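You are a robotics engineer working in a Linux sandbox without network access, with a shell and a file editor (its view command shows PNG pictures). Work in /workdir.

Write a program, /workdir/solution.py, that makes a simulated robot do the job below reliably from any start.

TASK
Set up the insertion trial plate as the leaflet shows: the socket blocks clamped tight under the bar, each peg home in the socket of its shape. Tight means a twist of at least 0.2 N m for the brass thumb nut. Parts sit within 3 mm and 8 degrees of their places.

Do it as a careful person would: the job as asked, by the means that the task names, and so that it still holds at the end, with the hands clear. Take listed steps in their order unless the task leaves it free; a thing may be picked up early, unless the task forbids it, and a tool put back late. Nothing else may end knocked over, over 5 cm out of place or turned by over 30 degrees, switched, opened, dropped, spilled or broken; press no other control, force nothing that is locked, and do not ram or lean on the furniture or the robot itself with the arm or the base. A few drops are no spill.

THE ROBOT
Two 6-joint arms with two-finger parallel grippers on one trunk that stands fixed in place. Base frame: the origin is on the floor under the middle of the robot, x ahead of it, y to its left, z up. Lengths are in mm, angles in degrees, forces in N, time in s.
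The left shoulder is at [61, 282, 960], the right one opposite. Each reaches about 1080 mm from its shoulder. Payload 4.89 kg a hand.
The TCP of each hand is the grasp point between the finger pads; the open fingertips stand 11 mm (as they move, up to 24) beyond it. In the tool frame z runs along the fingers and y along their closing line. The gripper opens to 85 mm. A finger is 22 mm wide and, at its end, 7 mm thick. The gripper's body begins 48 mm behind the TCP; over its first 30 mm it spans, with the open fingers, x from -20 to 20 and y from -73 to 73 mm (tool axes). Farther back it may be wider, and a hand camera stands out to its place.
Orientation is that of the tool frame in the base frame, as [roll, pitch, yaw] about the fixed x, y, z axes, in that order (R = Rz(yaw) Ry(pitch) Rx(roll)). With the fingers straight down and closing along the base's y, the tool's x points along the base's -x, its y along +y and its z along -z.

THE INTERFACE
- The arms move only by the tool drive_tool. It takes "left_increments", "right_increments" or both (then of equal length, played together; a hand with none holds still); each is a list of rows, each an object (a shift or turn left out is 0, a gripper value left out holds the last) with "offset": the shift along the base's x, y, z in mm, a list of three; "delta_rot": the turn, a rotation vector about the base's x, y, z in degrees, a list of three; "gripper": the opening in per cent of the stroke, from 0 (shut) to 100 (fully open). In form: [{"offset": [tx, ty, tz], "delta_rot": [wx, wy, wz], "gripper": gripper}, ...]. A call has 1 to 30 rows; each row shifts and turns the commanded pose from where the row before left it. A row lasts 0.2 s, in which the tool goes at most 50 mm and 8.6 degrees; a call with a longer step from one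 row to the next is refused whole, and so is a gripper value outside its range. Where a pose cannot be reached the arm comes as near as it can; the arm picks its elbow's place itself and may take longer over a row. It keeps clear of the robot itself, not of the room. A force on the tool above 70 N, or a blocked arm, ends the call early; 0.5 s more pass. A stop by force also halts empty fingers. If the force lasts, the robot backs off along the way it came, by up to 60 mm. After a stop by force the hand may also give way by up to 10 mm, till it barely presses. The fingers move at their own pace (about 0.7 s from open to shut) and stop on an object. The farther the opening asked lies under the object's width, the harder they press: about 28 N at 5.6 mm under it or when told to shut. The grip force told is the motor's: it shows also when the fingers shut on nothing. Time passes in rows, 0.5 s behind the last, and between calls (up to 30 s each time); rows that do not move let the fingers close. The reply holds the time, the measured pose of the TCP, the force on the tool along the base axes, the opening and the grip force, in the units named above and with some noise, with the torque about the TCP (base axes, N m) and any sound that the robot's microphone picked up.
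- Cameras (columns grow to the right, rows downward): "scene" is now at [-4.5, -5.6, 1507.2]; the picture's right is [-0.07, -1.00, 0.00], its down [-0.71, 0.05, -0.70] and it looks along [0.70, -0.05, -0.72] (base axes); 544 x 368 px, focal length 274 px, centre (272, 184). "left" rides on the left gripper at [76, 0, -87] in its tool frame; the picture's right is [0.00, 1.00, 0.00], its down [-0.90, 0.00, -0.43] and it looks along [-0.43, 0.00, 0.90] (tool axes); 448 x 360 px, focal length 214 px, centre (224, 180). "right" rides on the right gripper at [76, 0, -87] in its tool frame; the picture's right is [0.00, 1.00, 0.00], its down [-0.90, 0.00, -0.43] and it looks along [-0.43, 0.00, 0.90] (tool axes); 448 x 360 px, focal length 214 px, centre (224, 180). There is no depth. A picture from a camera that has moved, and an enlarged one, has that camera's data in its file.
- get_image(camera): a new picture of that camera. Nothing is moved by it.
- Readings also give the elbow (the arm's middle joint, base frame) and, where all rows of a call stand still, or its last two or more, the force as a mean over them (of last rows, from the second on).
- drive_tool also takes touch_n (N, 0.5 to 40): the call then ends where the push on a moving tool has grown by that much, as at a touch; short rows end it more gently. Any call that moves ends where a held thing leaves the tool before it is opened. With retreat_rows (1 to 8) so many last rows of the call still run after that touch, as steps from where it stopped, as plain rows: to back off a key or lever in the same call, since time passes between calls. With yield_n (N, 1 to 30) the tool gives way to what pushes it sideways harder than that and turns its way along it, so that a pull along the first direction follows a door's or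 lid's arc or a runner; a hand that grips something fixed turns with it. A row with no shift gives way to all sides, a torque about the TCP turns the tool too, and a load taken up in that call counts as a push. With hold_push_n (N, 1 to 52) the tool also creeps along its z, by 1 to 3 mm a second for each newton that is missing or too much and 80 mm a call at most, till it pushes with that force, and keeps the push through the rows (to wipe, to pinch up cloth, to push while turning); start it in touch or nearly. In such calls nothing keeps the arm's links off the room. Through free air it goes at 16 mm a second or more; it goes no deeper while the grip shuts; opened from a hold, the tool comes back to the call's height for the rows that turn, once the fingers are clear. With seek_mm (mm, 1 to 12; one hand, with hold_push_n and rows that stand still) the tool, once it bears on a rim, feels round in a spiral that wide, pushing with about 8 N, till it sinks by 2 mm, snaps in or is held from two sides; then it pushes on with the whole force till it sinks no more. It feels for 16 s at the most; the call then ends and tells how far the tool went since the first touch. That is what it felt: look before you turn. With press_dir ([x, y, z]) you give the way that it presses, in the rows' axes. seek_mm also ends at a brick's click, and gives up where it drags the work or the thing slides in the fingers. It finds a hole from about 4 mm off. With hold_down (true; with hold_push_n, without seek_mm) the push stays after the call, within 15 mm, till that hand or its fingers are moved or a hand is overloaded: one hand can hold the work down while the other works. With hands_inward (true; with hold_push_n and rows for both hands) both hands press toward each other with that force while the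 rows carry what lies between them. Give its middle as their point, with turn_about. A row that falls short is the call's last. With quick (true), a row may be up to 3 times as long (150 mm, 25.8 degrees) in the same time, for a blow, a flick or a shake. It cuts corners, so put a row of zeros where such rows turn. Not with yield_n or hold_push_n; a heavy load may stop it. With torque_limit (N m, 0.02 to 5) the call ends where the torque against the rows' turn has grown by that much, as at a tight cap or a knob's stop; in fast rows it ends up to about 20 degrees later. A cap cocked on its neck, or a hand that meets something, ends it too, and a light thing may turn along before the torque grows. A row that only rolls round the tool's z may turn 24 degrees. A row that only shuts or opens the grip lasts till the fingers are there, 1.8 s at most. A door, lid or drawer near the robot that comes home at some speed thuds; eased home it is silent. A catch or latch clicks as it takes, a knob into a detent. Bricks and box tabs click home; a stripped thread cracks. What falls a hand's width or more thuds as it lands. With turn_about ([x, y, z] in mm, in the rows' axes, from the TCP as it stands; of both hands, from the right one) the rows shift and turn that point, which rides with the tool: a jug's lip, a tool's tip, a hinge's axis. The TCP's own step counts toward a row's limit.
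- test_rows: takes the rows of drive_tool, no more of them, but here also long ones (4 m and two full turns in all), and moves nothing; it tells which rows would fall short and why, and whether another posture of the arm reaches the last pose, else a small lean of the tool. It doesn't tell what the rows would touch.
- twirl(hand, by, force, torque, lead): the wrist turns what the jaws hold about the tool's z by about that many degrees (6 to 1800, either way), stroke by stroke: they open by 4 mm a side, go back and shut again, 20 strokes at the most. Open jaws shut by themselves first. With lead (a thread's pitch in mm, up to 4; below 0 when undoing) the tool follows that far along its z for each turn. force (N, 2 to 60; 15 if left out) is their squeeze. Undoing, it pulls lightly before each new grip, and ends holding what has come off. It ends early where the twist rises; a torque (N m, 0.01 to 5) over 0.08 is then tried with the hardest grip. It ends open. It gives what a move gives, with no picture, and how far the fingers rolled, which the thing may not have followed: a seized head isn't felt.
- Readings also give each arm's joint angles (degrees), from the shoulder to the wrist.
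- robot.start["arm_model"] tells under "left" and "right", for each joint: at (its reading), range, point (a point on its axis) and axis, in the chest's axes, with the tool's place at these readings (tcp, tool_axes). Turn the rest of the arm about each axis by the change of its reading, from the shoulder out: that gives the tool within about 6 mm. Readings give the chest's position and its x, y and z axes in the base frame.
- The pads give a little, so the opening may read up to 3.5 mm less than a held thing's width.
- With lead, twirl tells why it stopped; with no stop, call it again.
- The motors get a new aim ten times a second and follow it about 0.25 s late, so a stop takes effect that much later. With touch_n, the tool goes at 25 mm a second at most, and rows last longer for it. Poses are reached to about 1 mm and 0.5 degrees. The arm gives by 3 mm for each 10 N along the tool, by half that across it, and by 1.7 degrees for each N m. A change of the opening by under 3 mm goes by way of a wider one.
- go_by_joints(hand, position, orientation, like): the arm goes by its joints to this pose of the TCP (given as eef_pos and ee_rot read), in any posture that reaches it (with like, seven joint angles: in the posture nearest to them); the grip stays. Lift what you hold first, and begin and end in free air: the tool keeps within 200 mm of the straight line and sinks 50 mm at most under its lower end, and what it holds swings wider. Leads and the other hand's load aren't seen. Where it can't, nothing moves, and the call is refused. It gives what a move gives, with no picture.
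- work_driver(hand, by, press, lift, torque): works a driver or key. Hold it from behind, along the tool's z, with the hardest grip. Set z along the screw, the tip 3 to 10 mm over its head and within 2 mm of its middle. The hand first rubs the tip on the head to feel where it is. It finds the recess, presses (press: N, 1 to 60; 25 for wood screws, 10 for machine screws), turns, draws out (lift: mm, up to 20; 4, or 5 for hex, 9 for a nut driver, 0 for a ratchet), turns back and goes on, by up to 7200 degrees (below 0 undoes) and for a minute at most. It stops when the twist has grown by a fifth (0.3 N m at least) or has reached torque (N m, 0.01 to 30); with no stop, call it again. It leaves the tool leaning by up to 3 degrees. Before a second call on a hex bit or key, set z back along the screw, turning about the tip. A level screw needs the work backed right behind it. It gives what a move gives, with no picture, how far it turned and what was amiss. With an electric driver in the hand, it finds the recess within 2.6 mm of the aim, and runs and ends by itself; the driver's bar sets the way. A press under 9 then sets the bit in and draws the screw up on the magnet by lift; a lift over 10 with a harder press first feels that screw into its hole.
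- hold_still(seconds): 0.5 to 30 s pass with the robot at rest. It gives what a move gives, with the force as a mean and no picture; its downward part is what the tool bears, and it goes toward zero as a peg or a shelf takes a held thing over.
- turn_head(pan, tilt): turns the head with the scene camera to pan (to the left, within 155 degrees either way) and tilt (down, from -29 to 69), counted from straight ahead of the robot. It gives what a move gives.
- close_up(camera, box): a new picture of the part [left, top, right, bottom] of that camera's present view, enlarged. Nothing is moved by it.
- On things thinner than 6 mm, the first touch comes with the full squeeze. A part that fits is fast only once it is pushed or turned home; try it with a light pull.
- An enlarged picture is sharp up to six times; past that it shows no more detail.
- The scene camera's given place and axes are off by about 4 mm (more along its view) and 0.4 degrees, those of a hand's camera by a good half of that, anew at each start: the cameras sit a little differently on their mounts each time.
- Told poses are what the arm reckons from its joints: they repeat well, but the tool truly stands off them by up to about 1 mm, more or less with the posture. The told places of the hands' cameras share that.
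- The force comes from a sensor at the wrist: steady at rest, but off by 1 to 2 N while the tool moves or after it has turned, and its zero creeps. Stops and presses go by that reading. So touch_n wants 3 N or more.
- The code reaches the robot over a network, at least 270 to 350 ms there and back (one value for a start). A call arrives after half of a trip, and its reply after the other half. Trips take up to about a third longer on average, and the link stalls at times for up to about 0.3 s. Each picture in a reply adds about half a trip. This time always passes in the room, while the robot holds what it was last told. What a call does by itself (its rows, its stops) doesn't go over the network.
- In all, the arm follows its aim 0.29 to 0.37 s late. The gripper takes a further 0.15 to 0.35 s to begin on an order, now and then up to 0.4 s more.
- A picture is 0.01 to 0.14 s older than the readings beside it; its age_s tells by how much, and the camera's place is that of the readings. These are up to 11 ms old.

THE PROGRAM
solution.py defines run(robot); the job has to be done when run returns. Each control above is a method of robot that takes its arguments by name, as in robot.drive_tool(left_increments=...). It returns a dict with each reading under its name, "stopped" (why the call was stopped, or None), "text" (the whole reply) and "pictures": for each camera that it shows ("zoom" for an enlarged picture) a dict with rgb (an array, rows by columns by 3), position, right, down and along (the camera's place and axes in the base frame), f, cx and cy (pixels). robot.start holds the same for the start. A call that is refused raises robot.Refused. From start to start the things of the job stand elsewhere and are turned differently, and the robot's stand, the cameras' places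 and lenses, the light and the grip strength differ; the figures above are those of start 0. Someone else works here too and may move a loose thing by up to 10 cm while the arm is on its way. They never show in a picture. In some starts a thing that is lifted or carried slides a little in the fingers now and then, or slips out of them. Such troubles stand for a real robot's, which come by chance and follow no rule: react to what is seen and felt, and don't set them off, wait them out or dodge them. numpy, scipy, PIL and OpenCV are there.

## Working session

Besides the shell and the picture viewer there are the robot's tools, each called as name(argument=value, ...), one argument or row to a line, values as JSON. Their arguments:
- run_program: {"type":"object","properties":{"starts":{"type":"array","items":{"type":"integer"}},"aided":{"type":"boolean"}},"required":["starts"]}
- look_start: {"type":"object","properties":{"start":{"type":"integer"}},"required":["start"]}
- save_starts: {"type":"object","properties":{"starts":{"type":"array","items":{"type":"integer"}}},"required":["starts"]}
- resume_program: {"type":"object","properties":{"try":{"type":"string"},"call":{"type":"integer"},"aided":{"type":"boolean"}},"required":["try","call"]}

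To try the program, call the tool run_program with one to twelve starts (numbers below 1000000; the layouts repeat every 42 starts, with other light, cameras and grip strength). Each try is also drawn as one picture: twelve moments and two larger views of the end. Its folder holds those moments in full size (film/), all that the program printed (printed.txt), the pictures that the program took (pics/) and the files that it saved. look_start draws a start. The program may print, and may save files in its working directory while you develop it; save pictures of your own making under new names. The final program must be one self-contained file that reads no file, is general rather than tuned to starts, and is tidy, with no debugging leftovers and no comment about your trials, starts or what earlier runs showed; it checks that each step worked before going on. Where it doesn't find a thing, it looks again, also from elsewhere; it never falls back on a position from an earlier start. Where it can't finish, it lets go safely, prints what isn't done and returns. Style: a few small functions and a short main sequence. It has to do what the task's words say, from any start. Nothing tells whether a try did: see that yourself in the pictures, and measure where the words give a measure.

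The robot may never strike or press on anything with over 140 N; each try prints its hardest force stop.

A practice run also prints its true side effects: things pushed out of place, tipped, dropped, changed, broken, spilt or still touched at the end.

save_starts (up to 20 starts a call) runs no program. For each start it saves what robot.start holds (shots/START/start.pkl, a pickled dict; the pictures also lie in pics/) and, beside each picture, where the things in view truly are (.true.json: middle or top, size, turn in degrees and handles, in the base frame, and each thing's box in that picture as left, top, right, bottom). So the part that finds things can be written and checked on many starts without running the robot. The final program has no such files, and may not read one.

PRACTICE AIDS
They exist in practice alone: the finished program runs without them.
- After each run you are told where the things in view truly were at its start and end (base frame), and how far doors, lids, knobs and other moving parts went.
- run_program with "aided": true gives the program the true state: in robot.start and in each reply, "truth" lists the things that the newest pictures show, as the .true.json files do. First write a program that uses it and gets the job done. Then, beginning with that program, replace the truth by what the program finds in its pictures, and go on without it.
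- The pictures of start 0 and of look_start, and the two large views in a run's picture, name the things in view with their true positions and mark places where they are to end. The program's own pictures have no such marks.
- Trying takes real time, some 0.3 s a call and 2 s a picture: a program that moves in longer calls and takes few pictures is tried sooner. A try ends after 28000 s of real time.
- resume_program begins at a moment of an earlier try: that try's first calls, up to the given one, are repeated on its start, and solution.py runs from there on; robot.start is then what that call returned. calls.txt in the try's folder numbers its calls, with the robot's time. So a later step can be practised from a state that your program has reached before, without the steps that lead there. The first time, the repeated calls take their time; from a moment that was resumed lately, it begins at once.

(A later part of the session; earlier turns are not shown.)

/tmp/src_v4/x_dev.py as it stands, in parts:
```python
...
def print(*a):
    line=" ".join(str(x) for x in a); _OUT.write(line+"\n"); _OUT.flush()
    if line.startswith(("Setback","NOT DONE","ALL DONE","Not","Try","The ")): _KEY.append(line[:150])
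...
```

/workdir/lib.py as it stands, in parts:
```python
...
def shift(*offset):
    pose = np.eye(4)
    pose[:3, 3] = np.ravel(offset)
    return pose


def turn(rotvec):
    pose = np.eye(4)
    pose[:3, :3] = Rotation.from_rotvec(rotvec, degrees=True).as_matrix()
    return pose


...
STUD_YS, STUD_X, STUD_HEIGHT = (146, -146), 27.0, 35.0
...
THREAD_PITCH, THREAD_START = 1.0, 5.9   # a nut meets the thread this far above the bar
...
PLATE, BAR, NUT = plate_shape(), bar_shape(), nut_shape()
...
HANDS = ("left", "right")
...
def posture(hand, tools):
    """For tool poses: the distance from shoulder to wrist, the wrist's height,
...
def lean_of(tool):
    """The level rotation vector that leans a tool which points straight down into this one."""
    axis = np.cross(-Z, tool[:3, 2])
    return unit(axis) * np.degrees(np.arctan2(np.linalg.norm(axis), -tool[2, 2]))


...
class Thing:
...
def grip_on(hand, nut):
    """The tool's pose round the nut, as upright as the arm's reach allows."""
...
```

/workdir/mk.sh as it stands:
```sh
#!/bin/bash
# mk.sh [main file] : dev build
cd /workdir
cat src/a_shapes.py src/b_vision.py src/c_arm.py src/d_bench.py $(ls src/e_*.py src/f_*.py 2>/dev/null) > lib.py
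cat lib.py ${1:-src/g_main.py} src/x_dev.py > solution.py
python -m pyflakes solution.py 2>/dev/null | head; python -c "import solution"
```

```bash
cd /workdir && cat src/b_vision.py src/e_plan.py src/x_dev.py; cat tools/ed.py
```

```text
# ------------------------------------------------------------------ edge matching

DIRECTIONS, FAR = 12, 3000.0


def disc(radius):
    return cv2.getStructuringElement(cv2.MORPH_ELLIPSE, (2 * radius + 1,) * 2)


def direction_of(normals):
    return np.round(np.arctan2(normals[:, 1], normals[:, 0]) / np.pi * DIRECTIONS).astype(int) % DIRECTIONS


def sharp_slope(rgb, order):
    """The picture's slope in one direction, without that of soft shadows."""
    fine, soft = (cv2.Sobel(cv2.GaussianBlur(rgb, (0, 0), blur), cv2.CV_32F, *order) / 8 for blur in (1.0, 4.0))
    return np.clip(fine - soft, np.minimum(fine, 0), np.maximum(fine, 0))


class View:
    """A picture and its camera, whose pose has x to the right, y down and z along the view."""

    def __init__(self, picture, camera):
        self.rgb = np.asarray(picture["rgb"], np.float32)
        self.camera, self.focal = camera, picture["f"]
        self.centre = np.array([picture["cx"], picture["cy"]]) - 0.5
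        self.size = np.array(self.rgb.shape[1::-1])
        self.clear = np.zeros(self.rgb.shape[:2], np.float32)   # how deep each pixel sees
        self.clear[3:-3, 3:-3] = FAR
        self.smooth = cv2.GaussianBlur(self.rgb, (0, 0), 0.8)
        self.maps = {}

    def project(self, points):
        local = (points - self.camera[:3, 3]) @ self.camera[:3, :3]
        return self.centre + self.focal * local[..., :2] / np.maximum(local[..., 2:], 1)

    def scale(self, points):
        """Pixels to the mm at these points."""
        return self.focal / np.maximum((points - self.camera[:3, 3]) @ self.camera[:3, 2], 1)

    def cover(self, solids, pose):
        """Marks what lies behind these solids as not to be seen."""
        to_solid = inv(pose) @ self.camera
        for solid in solids:
            corners = self.project(apply(pose, solid.corners))
            (x0, y0), (x1, y1) = np.clip([corners.min(0) - 4, corners.max(0) + 5], 0, self.size).astype(int)
            rays = grid(*(np.arange(a, b) - c for a, b, c in zip((x0, y0), (x1, y1), self.centre)), [self.focal])
            enter, leave = solid.crossing(to_solid[:3, 3], apply(to_solid, rays * FAR / self.focal), skin=-0.5)
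            patch = self.clear[y0:y1, x0:x1].T
            patch[:] = np.minimum(patch, np.where(enter < leave, enter * FAR + 2, FAR).reshape(patch.shape))

    def explain(self, shape, pose):
        """Rubs out the edges of a thing that is known, so that they aren't taken for another's."""
        points, normals = visible_edges(shape, pose, self)
        halves = normals[:, ::-1] * [3, -3] * self.scale(points)[:, None]
        lines = np.clip(self.project(points)[:, None] + halves[:, None] * [[-1], [1]], -FAR, FAR).round().astype(np.int32)
        self.maps = {0: self.edge_map(0)}
        for index, layer in enumerate(self.maps[0]):
            some = ((direction_of(normals) - index + 2) % DIRECTIONS <= 4) & self.lookup(points)[2]
            cv2.polylines(layer, lines[some], False, 0, int(5 + self.scale(pose[:3, 3]).clip(0, 4)))

    def lookup(self, points):
        """The rows and columns at which these points appear, and whether they are in plain view."""
        cols, rows = np.clip(self.project(points) + 0.5, 0, self.size - 1).astype(int).T
        return rows, cols, self.focal / self.scale(points) < self.clear[rows, cols]

    def edge_map(self, slack):
        """For each direction, how surely (0 to 1) a sharp edge lies within slack pixels."""
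        if slack in self.maps:
            return self.maps[slack]
        if slack:
            maps = [cv2.blur(cv2.dilate(layer, disc(slack)), (slack | 1,) * 2) for layer in self.edge_map(0)]
        else:
            gx, gy = sharp_slope(self.rgb, (1, 0)), sharp_slope(self.rgb, (0, 1))
            xx, xy, yy = (cv2.GaussianBlur((a * b).sum(2), (0, 0), 1.0) for a, b in ((gx, gx), (gx, gy), (gy, gy)))
            self.noise = max(float(np.percentile(np.sqrt(xx + yy), 35)), 0.15)
            maps = []
            for angle in np.arange(DIRECTIONS) * np.pi / DIRECTIONS:
                c, s = float(np.cos(angle)), float(np.sin(angle))
                across = np.maximum(c * c * xx + 2 * c * s * xy + s * s * yy, 0)
                strength = np.sqrt(across) - 1.7 * np.sqrt(np.maximum(xx + yy - across, 0))
                strength = np.maximum(strength, 0)
                maps.append(strength / (strength + 1.5 * self.noise))
        self.maps[slack] = np.array(maps)
        return self.maps[slack]


def visible_edges(shape, pose, view):
    """The model's edge points that face the camera, and their normals in the picture."""
    eye = apply(inv(pose), view.camera[:3, 3])
    edges = shape.edges
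    a, b = (((eye - edges[:, :3]) * edges[:, k:k + 3]).sum(1) > 0 for k in (6, 9))
    edges = edges[np.where(edges[:, 12] > 0, a != b, a | b)]
    for solid in shape.solids:
        enter, leave = solid.crossing(edges[:, :3], eye, skin=0.5)
        edges = edges[enter >= leave]
    points = apply(pose, edges[:, :3])
    along = (view.project(points + edges[:, 3:6] @ pose[:3, :3].T) - view.project(points))
    plain = np.linalg.norm(along, axis=1) > 0.2 * view.scale(points)
    return points[plain], unit(along[plain, ::-1] * [1, -1])


def scores(shape, views, pose, shifts, slack, needed=0.4):
    """For each shift of the pose, the share of the model's edges that the views show. Hidden edges
    don't count, so long as the needed share is in plain view."""
    total, count, least = np.zeros((3, len(shifts)))
    for view in views:
        points, normals = visible_edges(shape, pose, view)
        if slack > 0.5 and len(points) > 120:
            points, normals = (a[::len(a) // 120 + 1] for a in (points, normals))
        if not len(points):
            continue
        maps = view.edge_map(int(min(round(slack * np.median(view.scale(points))), 9)))
        width, height = view.size.tolist()
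        layers = np.int32(direction_of(normals) * height * width)
        lens = view.camera[:3, :3] @ np.array([[view.focal, 0, 0], [0, view.focal, 0], [*view.centre + 0.5, 1]])
        start, moves = np.float32((points - view.camera[:3, 3]) @ lens).T, np.float32(shifts @ lens).T
        for begin in range(0, len(shifts), 256):
            some = slice(begin, begin + 256)
            u, v, depth = start[:, None] + moves[:, some, None]
            depth = np.maximum(depth, 1)
            pixels = (np.clip(v / depth, 0, height - 1).astype(np.int32) * width
                      + np.clip(u / depth, 0, width - 1).astype(np.int32))
            seen = depth < view.clear.take(pixels)
            total[some] += (maps.take(pixels + layers) * seen).sum(1)
            count[some] += seen.sum(1)
        least = np.maximum(least, needed * len(points))
    return total / (np.maximum(count, least) + 10)


def search(shape, views, poses, shifts, slack):
    """The best shift of each of these poses, as (score, pose), best first."""
    found = []
    for pose in poses:
        result = scores(shape, views, pose, shifts, slack)
        found.append((result.max(), shift(shifts[result.argmax()]) @ pose))
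    return sorted(found, key=first, reverse=True)


def nearest_edges(view, pixels, normals, reach):
    """How far along the normals the clearest near edge lies, in pixels, and how clear it is."""
    steps = span(reach + 1.5, 0.5)
    profile = 0
    for aside in (-1.2, 0, 1.2):
        at = pixels[:, None] + normals[:, None] * steps[:, None] + aside * normals[:, None, ::-1] * [1, -1]
        profile += cv2.remap(view.smooth, *at.astype(np.float32).transpose(2, 0, 1), cv2.INTER_LINEAR) / 3
    slope = np.linalg.norm(profile[:, 2:] - profile[:, :-2], axis=2)
    before, here, after, steps = slope[:, :-2], slope[:, 1:-1], slope[:, 2:], steps[2:-2]
    view.edge_map(0)
    clear = (here ** 2 / (here ** 2 + (5 * view.noise) ** 2)) * (here > before) * (here >= after)
    best = np.arange(len(pixels)), (clear * np.exp(-(steps / reach) ** 2)).argmax(1)
    bend = np.minimum(before[best] - 2 * here[best] + after[best], -1e-6)
    return steps[best[1]] + np.clip(0.25 * (before[best] - after[best]) / bend, -0.5, 0.5), clear[best]


def refine(shape, views, pose, axes, doubt):
    """Least squares fit to the nearest edges. doubt tells how far the pose is likely to be
    off, in mm along and in degrees about the axes of the frame axes."""
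    moved, doubt = np.zeros(6), np.array(doubt, float)
    origin, basis = axes[:3, 3], axes[:3, :3]
    for reach in (0.8, 0.6, 0.45, 0.35, 0.35):
        normal, pull = np.diag(doubt ** -2), -moved / doubt ** 2
        for view in views:
            points, normals = visible_edges(shape, pose, view)
            seen = view.lookup(points)[2]
            if not seen.any():
                continue
            points, normals = points[seen], normals[seen]
            pixels, scale = view.project(points), np.median(view.scale(points))
            reach_px = max(reach * scale, 1.2)
            offsets, clear = nearest_edges(view, pixels, normals, reach_px)
            motions = [*basis.T] + [np.cross(np.radians(axis), points - origin) for axis in basis.T]
            slopes = np.column_stack([((view.project(points + 0.01 * motion) - pixels) * normals).sum(1) * 100
                                      for motion in motions])
            weights = clear / (1 + (2 * offsets / reach_px) ** 2) / (0.7 ** 2 + (0.15 * scale) ** 2)
            normal += slopes.T @ (slopes * weights[:, None])
            pull += slopes.T @ (offsets * weights)
        step = np.linalg.solve(normal, pull)
        moved += step
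        pose = shift(basis @ step[:3]) @ turn_about(pose, basis @ step[3:], origin)
    return pose


def match(shape, views, pose):
    """By how much the views show more of the model's edges at this pose than beside it."""
    aside = max(4, 14 / views[0].scale(pose[:3, 3]))
    beside = np.array([[*spot, 0] for radius in (aside, 2 * aside) for spot in circle(0, 0, radius, 8)])
    result = scores(shape, views, pose, np.vstack([np.zeros(3), beside]), 0)
    return result[0] - np.median(result[1:])


def fit(shape, views, pose, axes, leeway):
    """Fits a thing that lies within leeway of pose: mm along and degrees about the axes of
    the frame axes. Returns (match, pose)."""
    leeway, origin, basis = np.array(leeway, float), axes[:3, 3], axes[:3, :3]
    step = min(np.degrees(0.6 / np.linalg.norm(apply(pose, shape.corners) - origin, axis=1).max()), 2.5)
    shifts = grid(*(span(most, 0.7) for most in leeway[:3]))
    found = []
    for angles in grid(*(span(most, step) for most in leeway[3:])):
        turned = turn_about(pose, basis @ angles, origin)
        far = ((shifts / leeway[:3]) ** 2).sum(1) + ((angles / leeway[3:]) ** 2).sum()
        result = scores(shape, views, turned, shifts @ basis.T, 0.3) - 0.02 * far
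        found.append((result.max(), shift(basis @ shifts[result.argmax()]) @ turned))
    pose = refine(shape, views, max(found, key=first)[1], axes, np.minimum(leeway / 2, 2))
    return match(shape, views, pose), pose


def settle(shape, views, pose):
    """Fits a thing at rest that is within 2 mm of pose. Returns (match, pose)."""
    yaw = min(np.degrees(2.2 / shape.radius(pose)), 8) if shape.symmetry(pose) < 9 else 0.1
    return fit(shape, views, pose, shift(shape.middle(pose)), (2.2, 2.2, 0.1, 0.15, 0.15, yaw))


def spots_around(point, radius, step=2):
    return grid(point[0] + span(radius, step), point[1] + span(radius, step), [TABLE_Z])


def rough_poses(shape, views, relief, spots, attitudes, slack):
    """Some different poses, best first, in which the views may show a thing that rests on one
    of these spots, in one of these attitudes and turned any way about the vertical."""
    found, centre = [], spots.mean(0)
    for attitude in attitudes:
        rest, alike = shape.resting(attitude), shape.symmetry(attitude)
        step = min(np.degrees(1.8 * slack / shape.radius(rest)), 7 * slack)
        for yaw in np.arange(0, 360 / alike, step) if alike < 9 else [0]:
            pose = turn(yaw * Z) @ rest
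            shifts = relief.rests(apply(pose, shape.hull), spots) - centre
            found += search(shape, views, [shift(centre) @ pose], shifts, slack)
    distinct = []
    for _, pose in sorted(found, key=first, reverse=True)[:100]:
        if all(angle_between(shape.nearest_twin(pose, other), other) > 12 * slack for other in distinct):
            distinct.append(pose)
        if len(distinct) == 12:
            break
    return distinct


def find(shape, views, relief, spots, attitudes):
    """Looks for a thing that rests in one of these attitudes. Returns (match, pose)."""
    poses = rough_poses(shape, views, relief, spots, attitudes, 1.2)[:4]
    return max((settle(shape, views, pose) for pose in poses), key=first)


def nudge(shape, views, pose, slack):
    """The best pose close to this one, as (score, pose)."""
    arms = [np.linalg.norm(np.cross(axis, shape.corners - shape.middle(np.eye(4))), axis=1).max() for axis in (X, Y, Z)]
    turns = grid(*(np.degrees([-slack / arm, 0, slack / arm]) for arm in arms)) @ pose[:3, :3].T
    poses = [turn_about(pose, rotvec, shape.middle(pose)) for rotvec in turns]
    return search(shape, views, poses, grid(*3 * [span(slack, slack / 2)]), slack / 1.5)[0]


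def find_propped(shape, views, relief, spots, like):
    """Looks for a thing that lies tilted in any way. Returns (match, pose)."""
    poses = [like] + rough_poses(shape, views, relief, spots, shape.propped, 2.8)
    for slack, kept in ((4, 13), (3, 9), (3, 7), (2, 5), (2, 4), (1.2, 3), (1.2, 3), (0.7, 3), (0.7, 2)):
        found = sorted((nudge(shape, views, pose, slack) for pose in poses), key=first, reverse=True)
        poses = [pose for _, pose in found[:kept]]
    poses = [refine(shape, views, pose, shift(shape.middle(pose)), [1] * 6) for pose in poses]
    return max(((match(shape, views, pose), pose) for pose in poses), key=first)


MOUNT = shift(75.9, 0, -87) @ turn(-25.5 * Y) @ turn(90 * Z)


def told_camera(picture):
    camera = shift(picture["position"])
    axes = np.column_stack([picture["right"], picture["down"], picture["along"]])
    camera[:3, :3] = Rotation.from_matrix(axes).as_matrix()
    return camera


def fit_mount(pictures):
    """The hand camera's true pose in the tool frame, from pictures of the open fingers."""
    views = [View(picture, MOUNT) for picture in pictures]
    coarse = grid(span(8, 0.8), span(8, 0.8), span(15, 1.0)) @ MOUNT[:3, :3].T
    pose = search(PADS, views, [np.eye(4)], coarse, 0.5)[0][1]
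    pose = search(PADS, views, [pose], grid(span(1, 0.25), span(1, 0.25), span(2, 0.4)) @ MOUNT[:3, :3].T, 0)[0][1]
    pose = refine(PADS, views, pose, np.eye(4), (2, 2, 2, 0.25, 0.25, 0.25))
    return match(PADS, views, pose), inv(pose) @ MOUNT


# ------------------------------------------------------------------ choosing grasps

MOVE_COST = 10.0    # of one more picking up and putting down
# The cost of holding a grip's point so far from the fingertips and so far off their middle.
HOLDS = {(10, 0): 0.0, (4, 0): 0.9, (0, 0): 2.5}
CORNER_HOLDS = {(depth, side * aside): cost for side in (1, -1)
                for depth, aside, cost in ((4, 6, 1.5), (2, 6, 2.0), (2, 8, 2.5), (0, 3.5, 3.0))}


@dataclass(eq=False)
class Grasp:
    tool: np.ndarray    # in the part's frame
    width: float
    cost: float = 0.0

    @cached_property
    def corners(self):
        solids = hand_solids(self.width + 2 * GAP, fingertip(self.width))
        return apply(self.tool, np.vstack([solid.corners for solid in solids]))


@cache
def grasps_of(shape, rough):
    """Each grip of the shape, either way round, at each tilt and hold; with rough, also the less sure ones."""
    grips, holds = (shape.grips + shape.rough_grips, HOLDS | CORNER_HOLDS) if rough else (shape.grips, HOLDS)
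    tilts = np.array([4, 8, 12, *range(17, 180, 7)])
    grasps = {}
    for (number, (point, closing, width)), side, tilt in product(enumerate(grips), (1, -1), [0, *tilts, *-tilts, 180]):
        axes = frame(point, side * closing, apply(turn(tilt * closing), X if closing[2] else -Z))
        for (depth, aside), cost in holds.items():
            tool = axes @ shift(aside, 0, depth - fingertip(width))
            points = apply(tool, hand_points(width))
            if all(solid.distance(points[abs(points).max(1) < 170]).min() > 1.5 for solid in shape.solids):
                for twin in shape.twins:
                    grasp = Grasp(twin @ tool, width, cost + (number >= len(shape.grips)))
                    grasps[tuple(np.round(grasp.tool, 1).flat)] = grasp
    return list(grasps.values())


def stopovers(bench, shape, attitudes):
    """Poses on free parts of the mat, well away from its edge, in which a part can be put down for a while."""
    relief = Relief(bench.known())
    mat = cv2.erode(relief.fill(np.zeros(relief.SIZE, np.uint8), bench.mat, 1), disc(20))
    room = cv2.distanceTransform(mat * (relief.heights == 0), cv2.DIST_L2, 5)
    spots, poses = grid(np.arange(620, 881, 15), span(510, 15), [TABLE_Z]), []
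    for attitude, yaw in product(attitudes, range(0, 360, 30)):
        pose = shift(3 * Z * (attitude[2, 2] < 0.5)) @ turn(yaw * Z) @ shape.resting(attitude)
        gap = relief.read(room, spots[:, None] + apply(pose, shape.hull)).min(1)
        worth = np.where(gap > 12, np.minimum(gap, 70) - abs(spots - [680, 0, TABLE_Z]).sum(1) / 10, -np.inf)
        for _ in range(6):
            if np.isfinite(worth.max()):
                spot = spots[worth.argmax()]
                poses.append(shift(spot) @ pose)
                worth[np.linalg.norm(spots - spot, axis=1) < 90] = -np.inf
    return poses


def grasp_costs(grasps, poses):
    """The cost of each grasp at each pose of a part, for each hand, if nothing else were on the table."""
    held, corners = np.array([grasp.tool for grasp in grasps]), np.array([grasp.corners for grasp in grasps])

    @cache
    def attitude_costs(*up):
        lean = np.degrees(np.arccos(np.clip(-held[:, :3, 2] @ up[:3], -1, 1)))
        gap = (corners @ up[:3]).min(1) + up[3] - TABLE_Z
        cost = sum(np.where(gap < margin, cost, 0) for margin, cost in MARGINS.items()) + lean ** 2 / 250
        return np.where(lean < 56, cost + [grasp.cost for grasp in grasps], np.inf)

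    costs = np.array([attitude_costs(*pose[2].round(3)) for pose in poses])[..., None].repeat(2, -1)
    for pose, row in zip(poses, costs):
        some = np.isfinite(row[:, 0])
        for side, hand in enumerate(HANDS):
            tools = pose @ held[some]
            length, _, _, twist = posture(hand, raised(tools, 40))
            strain = (twist / 120) ** 2 + np.maximum(length - 795, 0) / 10
            row[some, side] += np.where(reachable(hand, tools) & (length < ARM_LENGTH), strain, np.inf)
    return costs


def cheapest_route(costs, ends):
    """The cheapest chain of moves from pose 0, as (grasp, pose) indices, given the cost of
    each grasp at each pose and that of ending at each pose."""
    to_go, stages = ends, []
    for _ in range(4):
        onward = costs + to_go[:, None]
        through = costs + onward.min(0) + MOVE_COST
        stages.append((through.argmin(1), onward.argmin(0)))
        to_go = np.minimum(ends, through.min(1))
    route, pose = [], 0
    for best_grasp, best_pose in reversed(stages if np.isfinite(to_go[0]) else []):
        if not np.isfinite(ends[pose]):
            route.append((best_grasp[pose], best_pose[best_grasp[pose]]))
            pose = route[-1][1]
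    return route


def plan_move(bench, part, goals, rough):
    """The next move on the part's way to one of the goals, as (hand, grasp, pose, whether
    that is a goal), or None. A part is put down on the way if one grasp can't do it all."""
    relief, grasps = Relief(bench.known(part)), grasps_of(part.shape, rough)
    poses = [part.pose] + goals + stopovers(bench, part.shape, [np.eye(4)] if part.upright else part.shape.fallen)
    ends = np.full(len(poses), np.inf)
    ends[1:1 + len(goals)] = [angle_between(part.pose, goal) / 90 for goal in goals]
    costs, checked = grasp_costs(grasps, poses), set()
    useful = np.flatnonzero(np.isfinite(costs).any((0, 2)))
    costs, grasps = costs[:, useful], [grasps[k] for k in useful]
    while grasps and (route := cheapest_route(costs.reshape(len(poses), -1), ends)):
        unchecked = {0, *(index for _, index in route)} - checked
        if not unchecked:
            (grasp, hand), index = divmod(route[0][0], 2), route[0][1]
            return HANDS[hand], grasps[grasp], poses[index], len(route) == 1
        for index in unchecked:
            for k in np.flatnonzero(np.isfinite(costs[index]).any(1)):
                costs[index, k] += relief.cost(poses[index] @ grasps[k].tool, grasps[k].width)
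        checked |= unchecked
    return None

# ---- dev instrumentation
import pickle as _pk, time as _tm
np.set_printoptions(precision=2, suppress=True, linewidth=200)
_N=[0]; _LOG=[]
def _draw(view, items, text):
    im=view.rgb.astype(np.uint8).copy(); im[view.clear<140]//=2
    for shape,pose,c in items:
        p,n=visible_edges(shape,pose,view)
        for q in view.project(p[view.lookup(p)[2]]):
            if abs(q).max()<5000: cv2.circle(im,(int(q[0]*16),int(q[1]*16)),10,c,-1,cv2.LINE_AA,4)
    cv2.putText(im,text,(3,13),0,.45,(0,0,0),3); cv2.putText(im,text,(3,13),0,.45,(255,255,0),1)
    _N[0]+=1; cv2.imwrite("d%03d.jpg"%_N[0],im[...,::-1]); return _N[0]
def _name(shape):
    for k,v in [*BLOCKS.items(),*PEGS.items(),("bar",BAR),("nut",NUT),("plate",PLATE),("holder",HOLDER)]:
        if v is shape: return k
_depth=[0]
def _wrap(fn):
    def inner(shape,views,*a,**k):
        _depth[0]+=1
        try: s,p=fn(shape,views,*a,**k)
        finally: _depth[0]-=1
        if _depth[0]==0:
            n=_draw(views[0],[(shape,p,(255,0,0))],"%d %s %s %.2f"%(_N[0]+1,fn.__name__,_name(shape),s))
            d="" if fn.__name__.startswith("find") else "d %s %s"%((p-a[0])[:3,3],rotvec_between(a[0],p))
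            print("   [%d] %s %s %.2f"%(n,fn.__name__,_name(shape),s),p[:3,3],rotvec_between(np.eye(4),p),d)
        return s,p
    return inner
fit,settle,find,find_propped=_wrap(fit),_wrap(settle),_wrap(find),_wrap(find_propped)
_plan,_survey,_sight,_fit_in=plan_move,survey,sight_plate,fit_in
def plan_move(bench,part,goals,rough):
    m=_plan(bench,part,goals,rough)
    print(" PLAN",part.name,*((m[0],"lean",lean_of(part.pose@m[1].tool),"w%.0f c%.1f"%(m[1].width,m[1].cost),"to",m[2][:3,3],m[3]) if m else ["NONE"]))
    return m
def survey(bench):
    _survey(bench)
    print("SURVEY missing",[t.name for t in bench.missing()])
    for t in bench.known(): print("   =",t.name,t.middle)
def sight_plate(bench,arm,rough):
    r=_sight(bench,arm,rough); print("OFFSET",arm.hand,r,arm.offset[:3,3]); return r
def fit_in(bench,arm,target):
    part=arm.load; print("FIT_IN",part.name); _fit_in(bench,arm,target)
    print("FITTED",part.name,(part.shape.middle(part.pose)-part.shape.middle(part.goal)))
_VIEWS=[]
_views_of=Bench.views_of
def _vo(bench,point,radius,*a,**k):
    V=_views_of(bench,point,radius,*a,**k)
    if len(V)>1: _VIEWS.append(dict(n=_N[0],point=point,radius=radius,views=[(v.rgb.astype(np.uint8),v.camera,v.focal,v.centre,v.clear.astype(np.float16)) for v in V],
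        things={t.name:(t.pose,t.last) for t in [bench.plate,bench.holder,bench.leaflet]+bench.parts},mat=bench.mat,truth=[t for e in _LOG[-len(V):] for t in e[4] or []]))
    print(" VIEWS",len(_VIEWS)-1 if len(V)>1 else "",point,"r",int(radius),"n",len(V))
    return V
Bench.views_of=_vo
class _Spy:
    def __init__(s,r):
        s._r=r; s.start=r.start; s.Refused=r.Refused; s.n=0
        if "left" not in r.start.get("pictures",{}):
            s.start=dict(r.hold_still(seconds=0.5)); s.start["pictures"]={h:r.get_image(camera=h)["pictures"][h] for h in HANDS}
    def __getattr__(s,k):
        f=getattr(s._r,k)
        def call(**a):
            r=f(**a); s.n+=1
            if k in("close_up","get_image"): _LOG.append((s.n,_N[0],a,r["pictures"],r.get("truth")))
            h=a.get("hand") or ("left" if "left_increments" in a else "right" if "right_increments" in a else None)
            opt={x:y for x,y in a.items() if not x.endswith("increments")}
            if h and(opt or r.get("stopped") or 1):
                print("  #%d t%.0f %s %s"%(s.n,r["t"],k,opt),np.array(r[h+"_eef_pos"]),"F",np.array(r[h+"_force"]),"o",r[h+"_opening"],*(["STOP:",r["stopped"][:170]] if r.get("stopped") else []))
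                if k!="drive_tool" or "seek_mm" in a: print("     ",[l for l in r["text"].split("\n") if not l.startswith(("left_","right_","chest","head","t:"))])
            for key in r:
                if "sound" in key or "heard" in key: print("  #%d"%s.n,key,r[key])
            return r
        return call
_run=run
import builtins as _b
_OUT=open("dev.txt","w") if __name__!="solution" else None
_KEY=[]
def print(*a):
    line=" ".join(str(x) for x in a); _OUT.write(line+"\n"); _OUT.flush()
    if line.startswith(("Setback","NOT DONE","ALL DONE","Not","Try","The ")): _KEY.append(line[:150])
def run(robot):
    t=_tm.process_time()
    try: _run(_Spy(robot))
    finally:
        _b.print("\n".join(_KEY[-10:]),"cpu %.0f s"%(_tm.process_time()-t)); _pk.dump(_LOG,open("log.pkl","wb")); _pk.dump(_VIEWS,open("views.pkl","wb"))
def sub(path, old, new, count=1):
    s=open(path).read(); assert old in s, (path, old[:60]); open(path,'w').write(s.replace(old,new,count))
def between(path, a, b, new):
    s=open(path).read(); i=s.index(a); j=s.index(b,i) if b else len(s); open(path,'w').write(s[:i]+new+s[j:])
A,B,C,D,E,F,G=['/workdir/src/%s.py'%n for n in 'a_shapes b_vision c_arm d_bench e_plan f_work g_main'.split()]
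```

```bash
cd /workdir && ./mk.sh && cat > /tmp/t.py <<'E'
import sys; sys.path.insert(0,'/workdir')
from lib import *
for px in (837,887):
  for py in (-150,-100,-50,0,50,100):
    plate=Thing("plate",PLATE); plate.pose=shift(px,py,752); out=[]
    for hand,y in zip(HANDS,STUD_YS):
        nut=Thing("n",NUT,"brass",plate,shift(STUD_X,y,20),15,THREAD_START); nut.pose=nut.goal
        g=grip_on(hand,nut); out.append((round(np.linalg.norm(lean_of(g))),[round(float(posture(hand,g@turn(a*Z))[3])) for a in (-40,40)],round(float(posture(hand,g)[0]))))
    print(px,py,out)
E
OMP_NUM_THREADS=1 python /tmp/t.py; ls; ls tries | tail -20
```

```text
837 -150 [(0, [59, -21], 803), (0, [41, -39], 707)]
837 -100 [(0, [56, -24], 781), (0, [37, -43], 716)]
837 -50 [(0, [53, -27], 761), (0, [34, -46], 729)]
837 0 [(0, [50, -30], 743), (0, [30, -50], 743)]
837 50 [(0, [46, -34], 729), (0, [27, -53], 761)]
837 100 [(0, [43, -37], 716), (0, [24, -56], 781)]
887 -150 [(8, [58, -22], 811), (0, [41, -39], 757)]
887 -100 [(4, [55, -25], 808), (0, [37, -43], 766)]
887 -50 [(0, [52, -28], 808), (0, [34, -46], 777)]
887 0 [(0, [49, -31], 791), (0, [31, -49], 791)]
887 50 [(0, [46, -34], 777), (0, [28, -52], 808)]
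887 100 [(0, [43, -37], 766), (4, [25, -55], 808)]
lib.py
mk.sh
pics
runs
shots
solution.py
src
start0
toolsls: cannot access 'tries': No such file or directory
```

```bash
cd /workdir && ls runs | tail -8; grep -h "CURVE" runs/025*/dev.txt | cut -c1-170 | tail -32; grep -h "STOP" runs/025*/dev.txt | cut -c60-260 | sort | uniq -c | sort -rn | head -5; grep -n "twirl" runs/022_start46/calls.txt | head -30 | cut -c1-150
```

```text
022_start52
022_start57
022_start58
022_start59
022_start60
023_start138
024_start138
025_start138
CURVE before L-100 R31
CURVE 10 {} [79, 80] T [0.05, 0.01] [5.8, 6.3]  L-176 R18
CURVE 10 {} [80, 80] T [0.05, 0.0] [4.9, 4.6]  L104 R-53
CURVE 10 {} [80, 80] T [0.0, -0.1] [2.2, 2.2]  L35 R-67
CURVE 10 {} [80, 80] T [0.16, 0.06] [1.1, 4.9]  L-23 R-70
CURVE 10 {} [80, 79] T [0.27, 0.11] [1.9, 4.3]  L-50 R-72
CURVE 10 {} [80, 79] T [0.08, 0.06] [0.5, 5.0]  L-57 R-72
CURVE 10 {} [80, 79] T [0.07, 0.1] [2.3, 2.6]  L-61 R-73
CURVE 10 {} [80, 80] T [0.08, 0.11] [2.1, 7.3]  L-66 R-73
CURVE 10 {} [80, 79] T [0.1, 0.13] [2.1, 3.8]  L-70 R-74
CURVE 10 {} [80, 79] T [0.13, 0.11] [1.5, 4.5]  L-73 R-74
CURVE 28 {} [79, 80] T [0.17, 0.14] [6.6, 4.0]  L-79 R-76
CURVE 28 {} [79, 79] T [0.18, 0.15] [1.8, 3.3]  L-83 R-77
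CURVE 28 {} [81, 79] T [-0.01, 0.09] [4.9, 2.8]  L-87 R-77
CURVE 28 {} [80, 79] T [0.04, 0.14] [4.2, 3.4]  L-91 R-78
CURVE 28 {} [80, 80] T [0.03, 0.14] [2.9, 3.7]  L-95 R-78
CURVE 4 {} [79, 80] T [0.1, 0.16] [1.6, 5.3]  L-96 R-78
CURVE 4 {} [80, 80] T [0.06, 0.1] [4.3, 4.7]  L-96 R-78
CURVE 28 {} [80, 79] T [0.1, 0.1] [1.5, 3.3]  L-100 R-79
CURVE 28 {} [80, 79] T [0.05, 0.04] [3.7, 3.7]  L-103 R-79
CURVE 20 {'torque_limit': 0.2} [8, 0] T [-0.03, -0.03] [1.9, 3.0] stopped in row 4 (left hand): the torque grew by t L-101 R-79
CURVE 20 {'torque_limit': 0.2} [0, 17] T [-0.01, -0.04] [2.8, 4.2] stopped in row 6 (right hand): the torque grew by  L-99 R-79
CURVE 20 {'torque_limit': 0.24} [6, 0] T [0.04, -0.01] [3.3, 5.1] stopped in row 3 (left hand): the torque grew by t L-98 R-79
CURVE 20 {'torque_limit': 0.24} [0, 17] T [0.09, 0.08] [0.6, 4.0] stopped in row 6 (right hand): the torque grew by  L-97 R-79
CURVE 20 {'torque_limit': 0.28} [68, 0] T [0.01, -0.02] [2.5, 2.1] stopped in row 19 (left hand): the torque grew by  L-100 R-79
CURVE 20 {'torque_limit': 0.28} [0, 79] T [0.0, 0.08] [3.6, 9.9]  L-96 R-79
CURVE 28 {} [80, 79] T [0.03, 0.1] [3.2, 6.2]  L-100 R-80
CURVE 28 {} [79, 80] T [0.08, 0.1] [8.1, 5.6]  L-102 R-80
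CURVE rest L-102 R-80
      1 800.2] F [1.8 0.7 0. ] o 24.5 STOP: stopped in row 4 (left hand): the torque grew by the amount asked; the commanded pose is now the measured one
      1 800.1] F [ 0.  -0.3  2.8] o 24.7 STOP: stopped in row 6 (right hand): the torque grew by the amount asked; the commanded pose is now the measured one
      1  800.1] F [ 0.3 -0.5  0. ] o 24.5 STOP: stopped in row 6 (right hand): the torque grew by the amount asked; the commanded pose is now the measured one
      1  800. ] F [1.2 0.8 2.1] o 24.5 STOP: stopped in row 19 (left hand): the torque grew by the amount asked; the commanded pose is now the measured one
      1  799.9] F [ 0.9 -2.1  2.4] o 24.5 STOP: stopped in row 3 (left hand): the torque grew by the amount asked; the commanded pose is now the measured one
244:244 724.6 s twirl
246:246 758.4 s twirl
248:248 791.8 s twirl
250:250 826.1 s twirl
252:252 859.3 s twirl
254:254 879.2 s twirl
261:261 921.8 s twirl
263:263 953.9 s twirl
265:265 986.2 s twirl
267:267 1018.1 s twirl
269:269 1049.9 s twirl
271:271 1069.5 s twirl
278:278 1109.3 s twirl
285:285 1142.3 s twirl
287:287 1165.9 s twirl
289:289 1208.0 s twirl
296:296 1238.3 s twirl
298:298 1254.7 s twirl
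300:300 1273.8 s twirl
307:307 1301.0 s twirl
314:314 1326.8 s twirl
```

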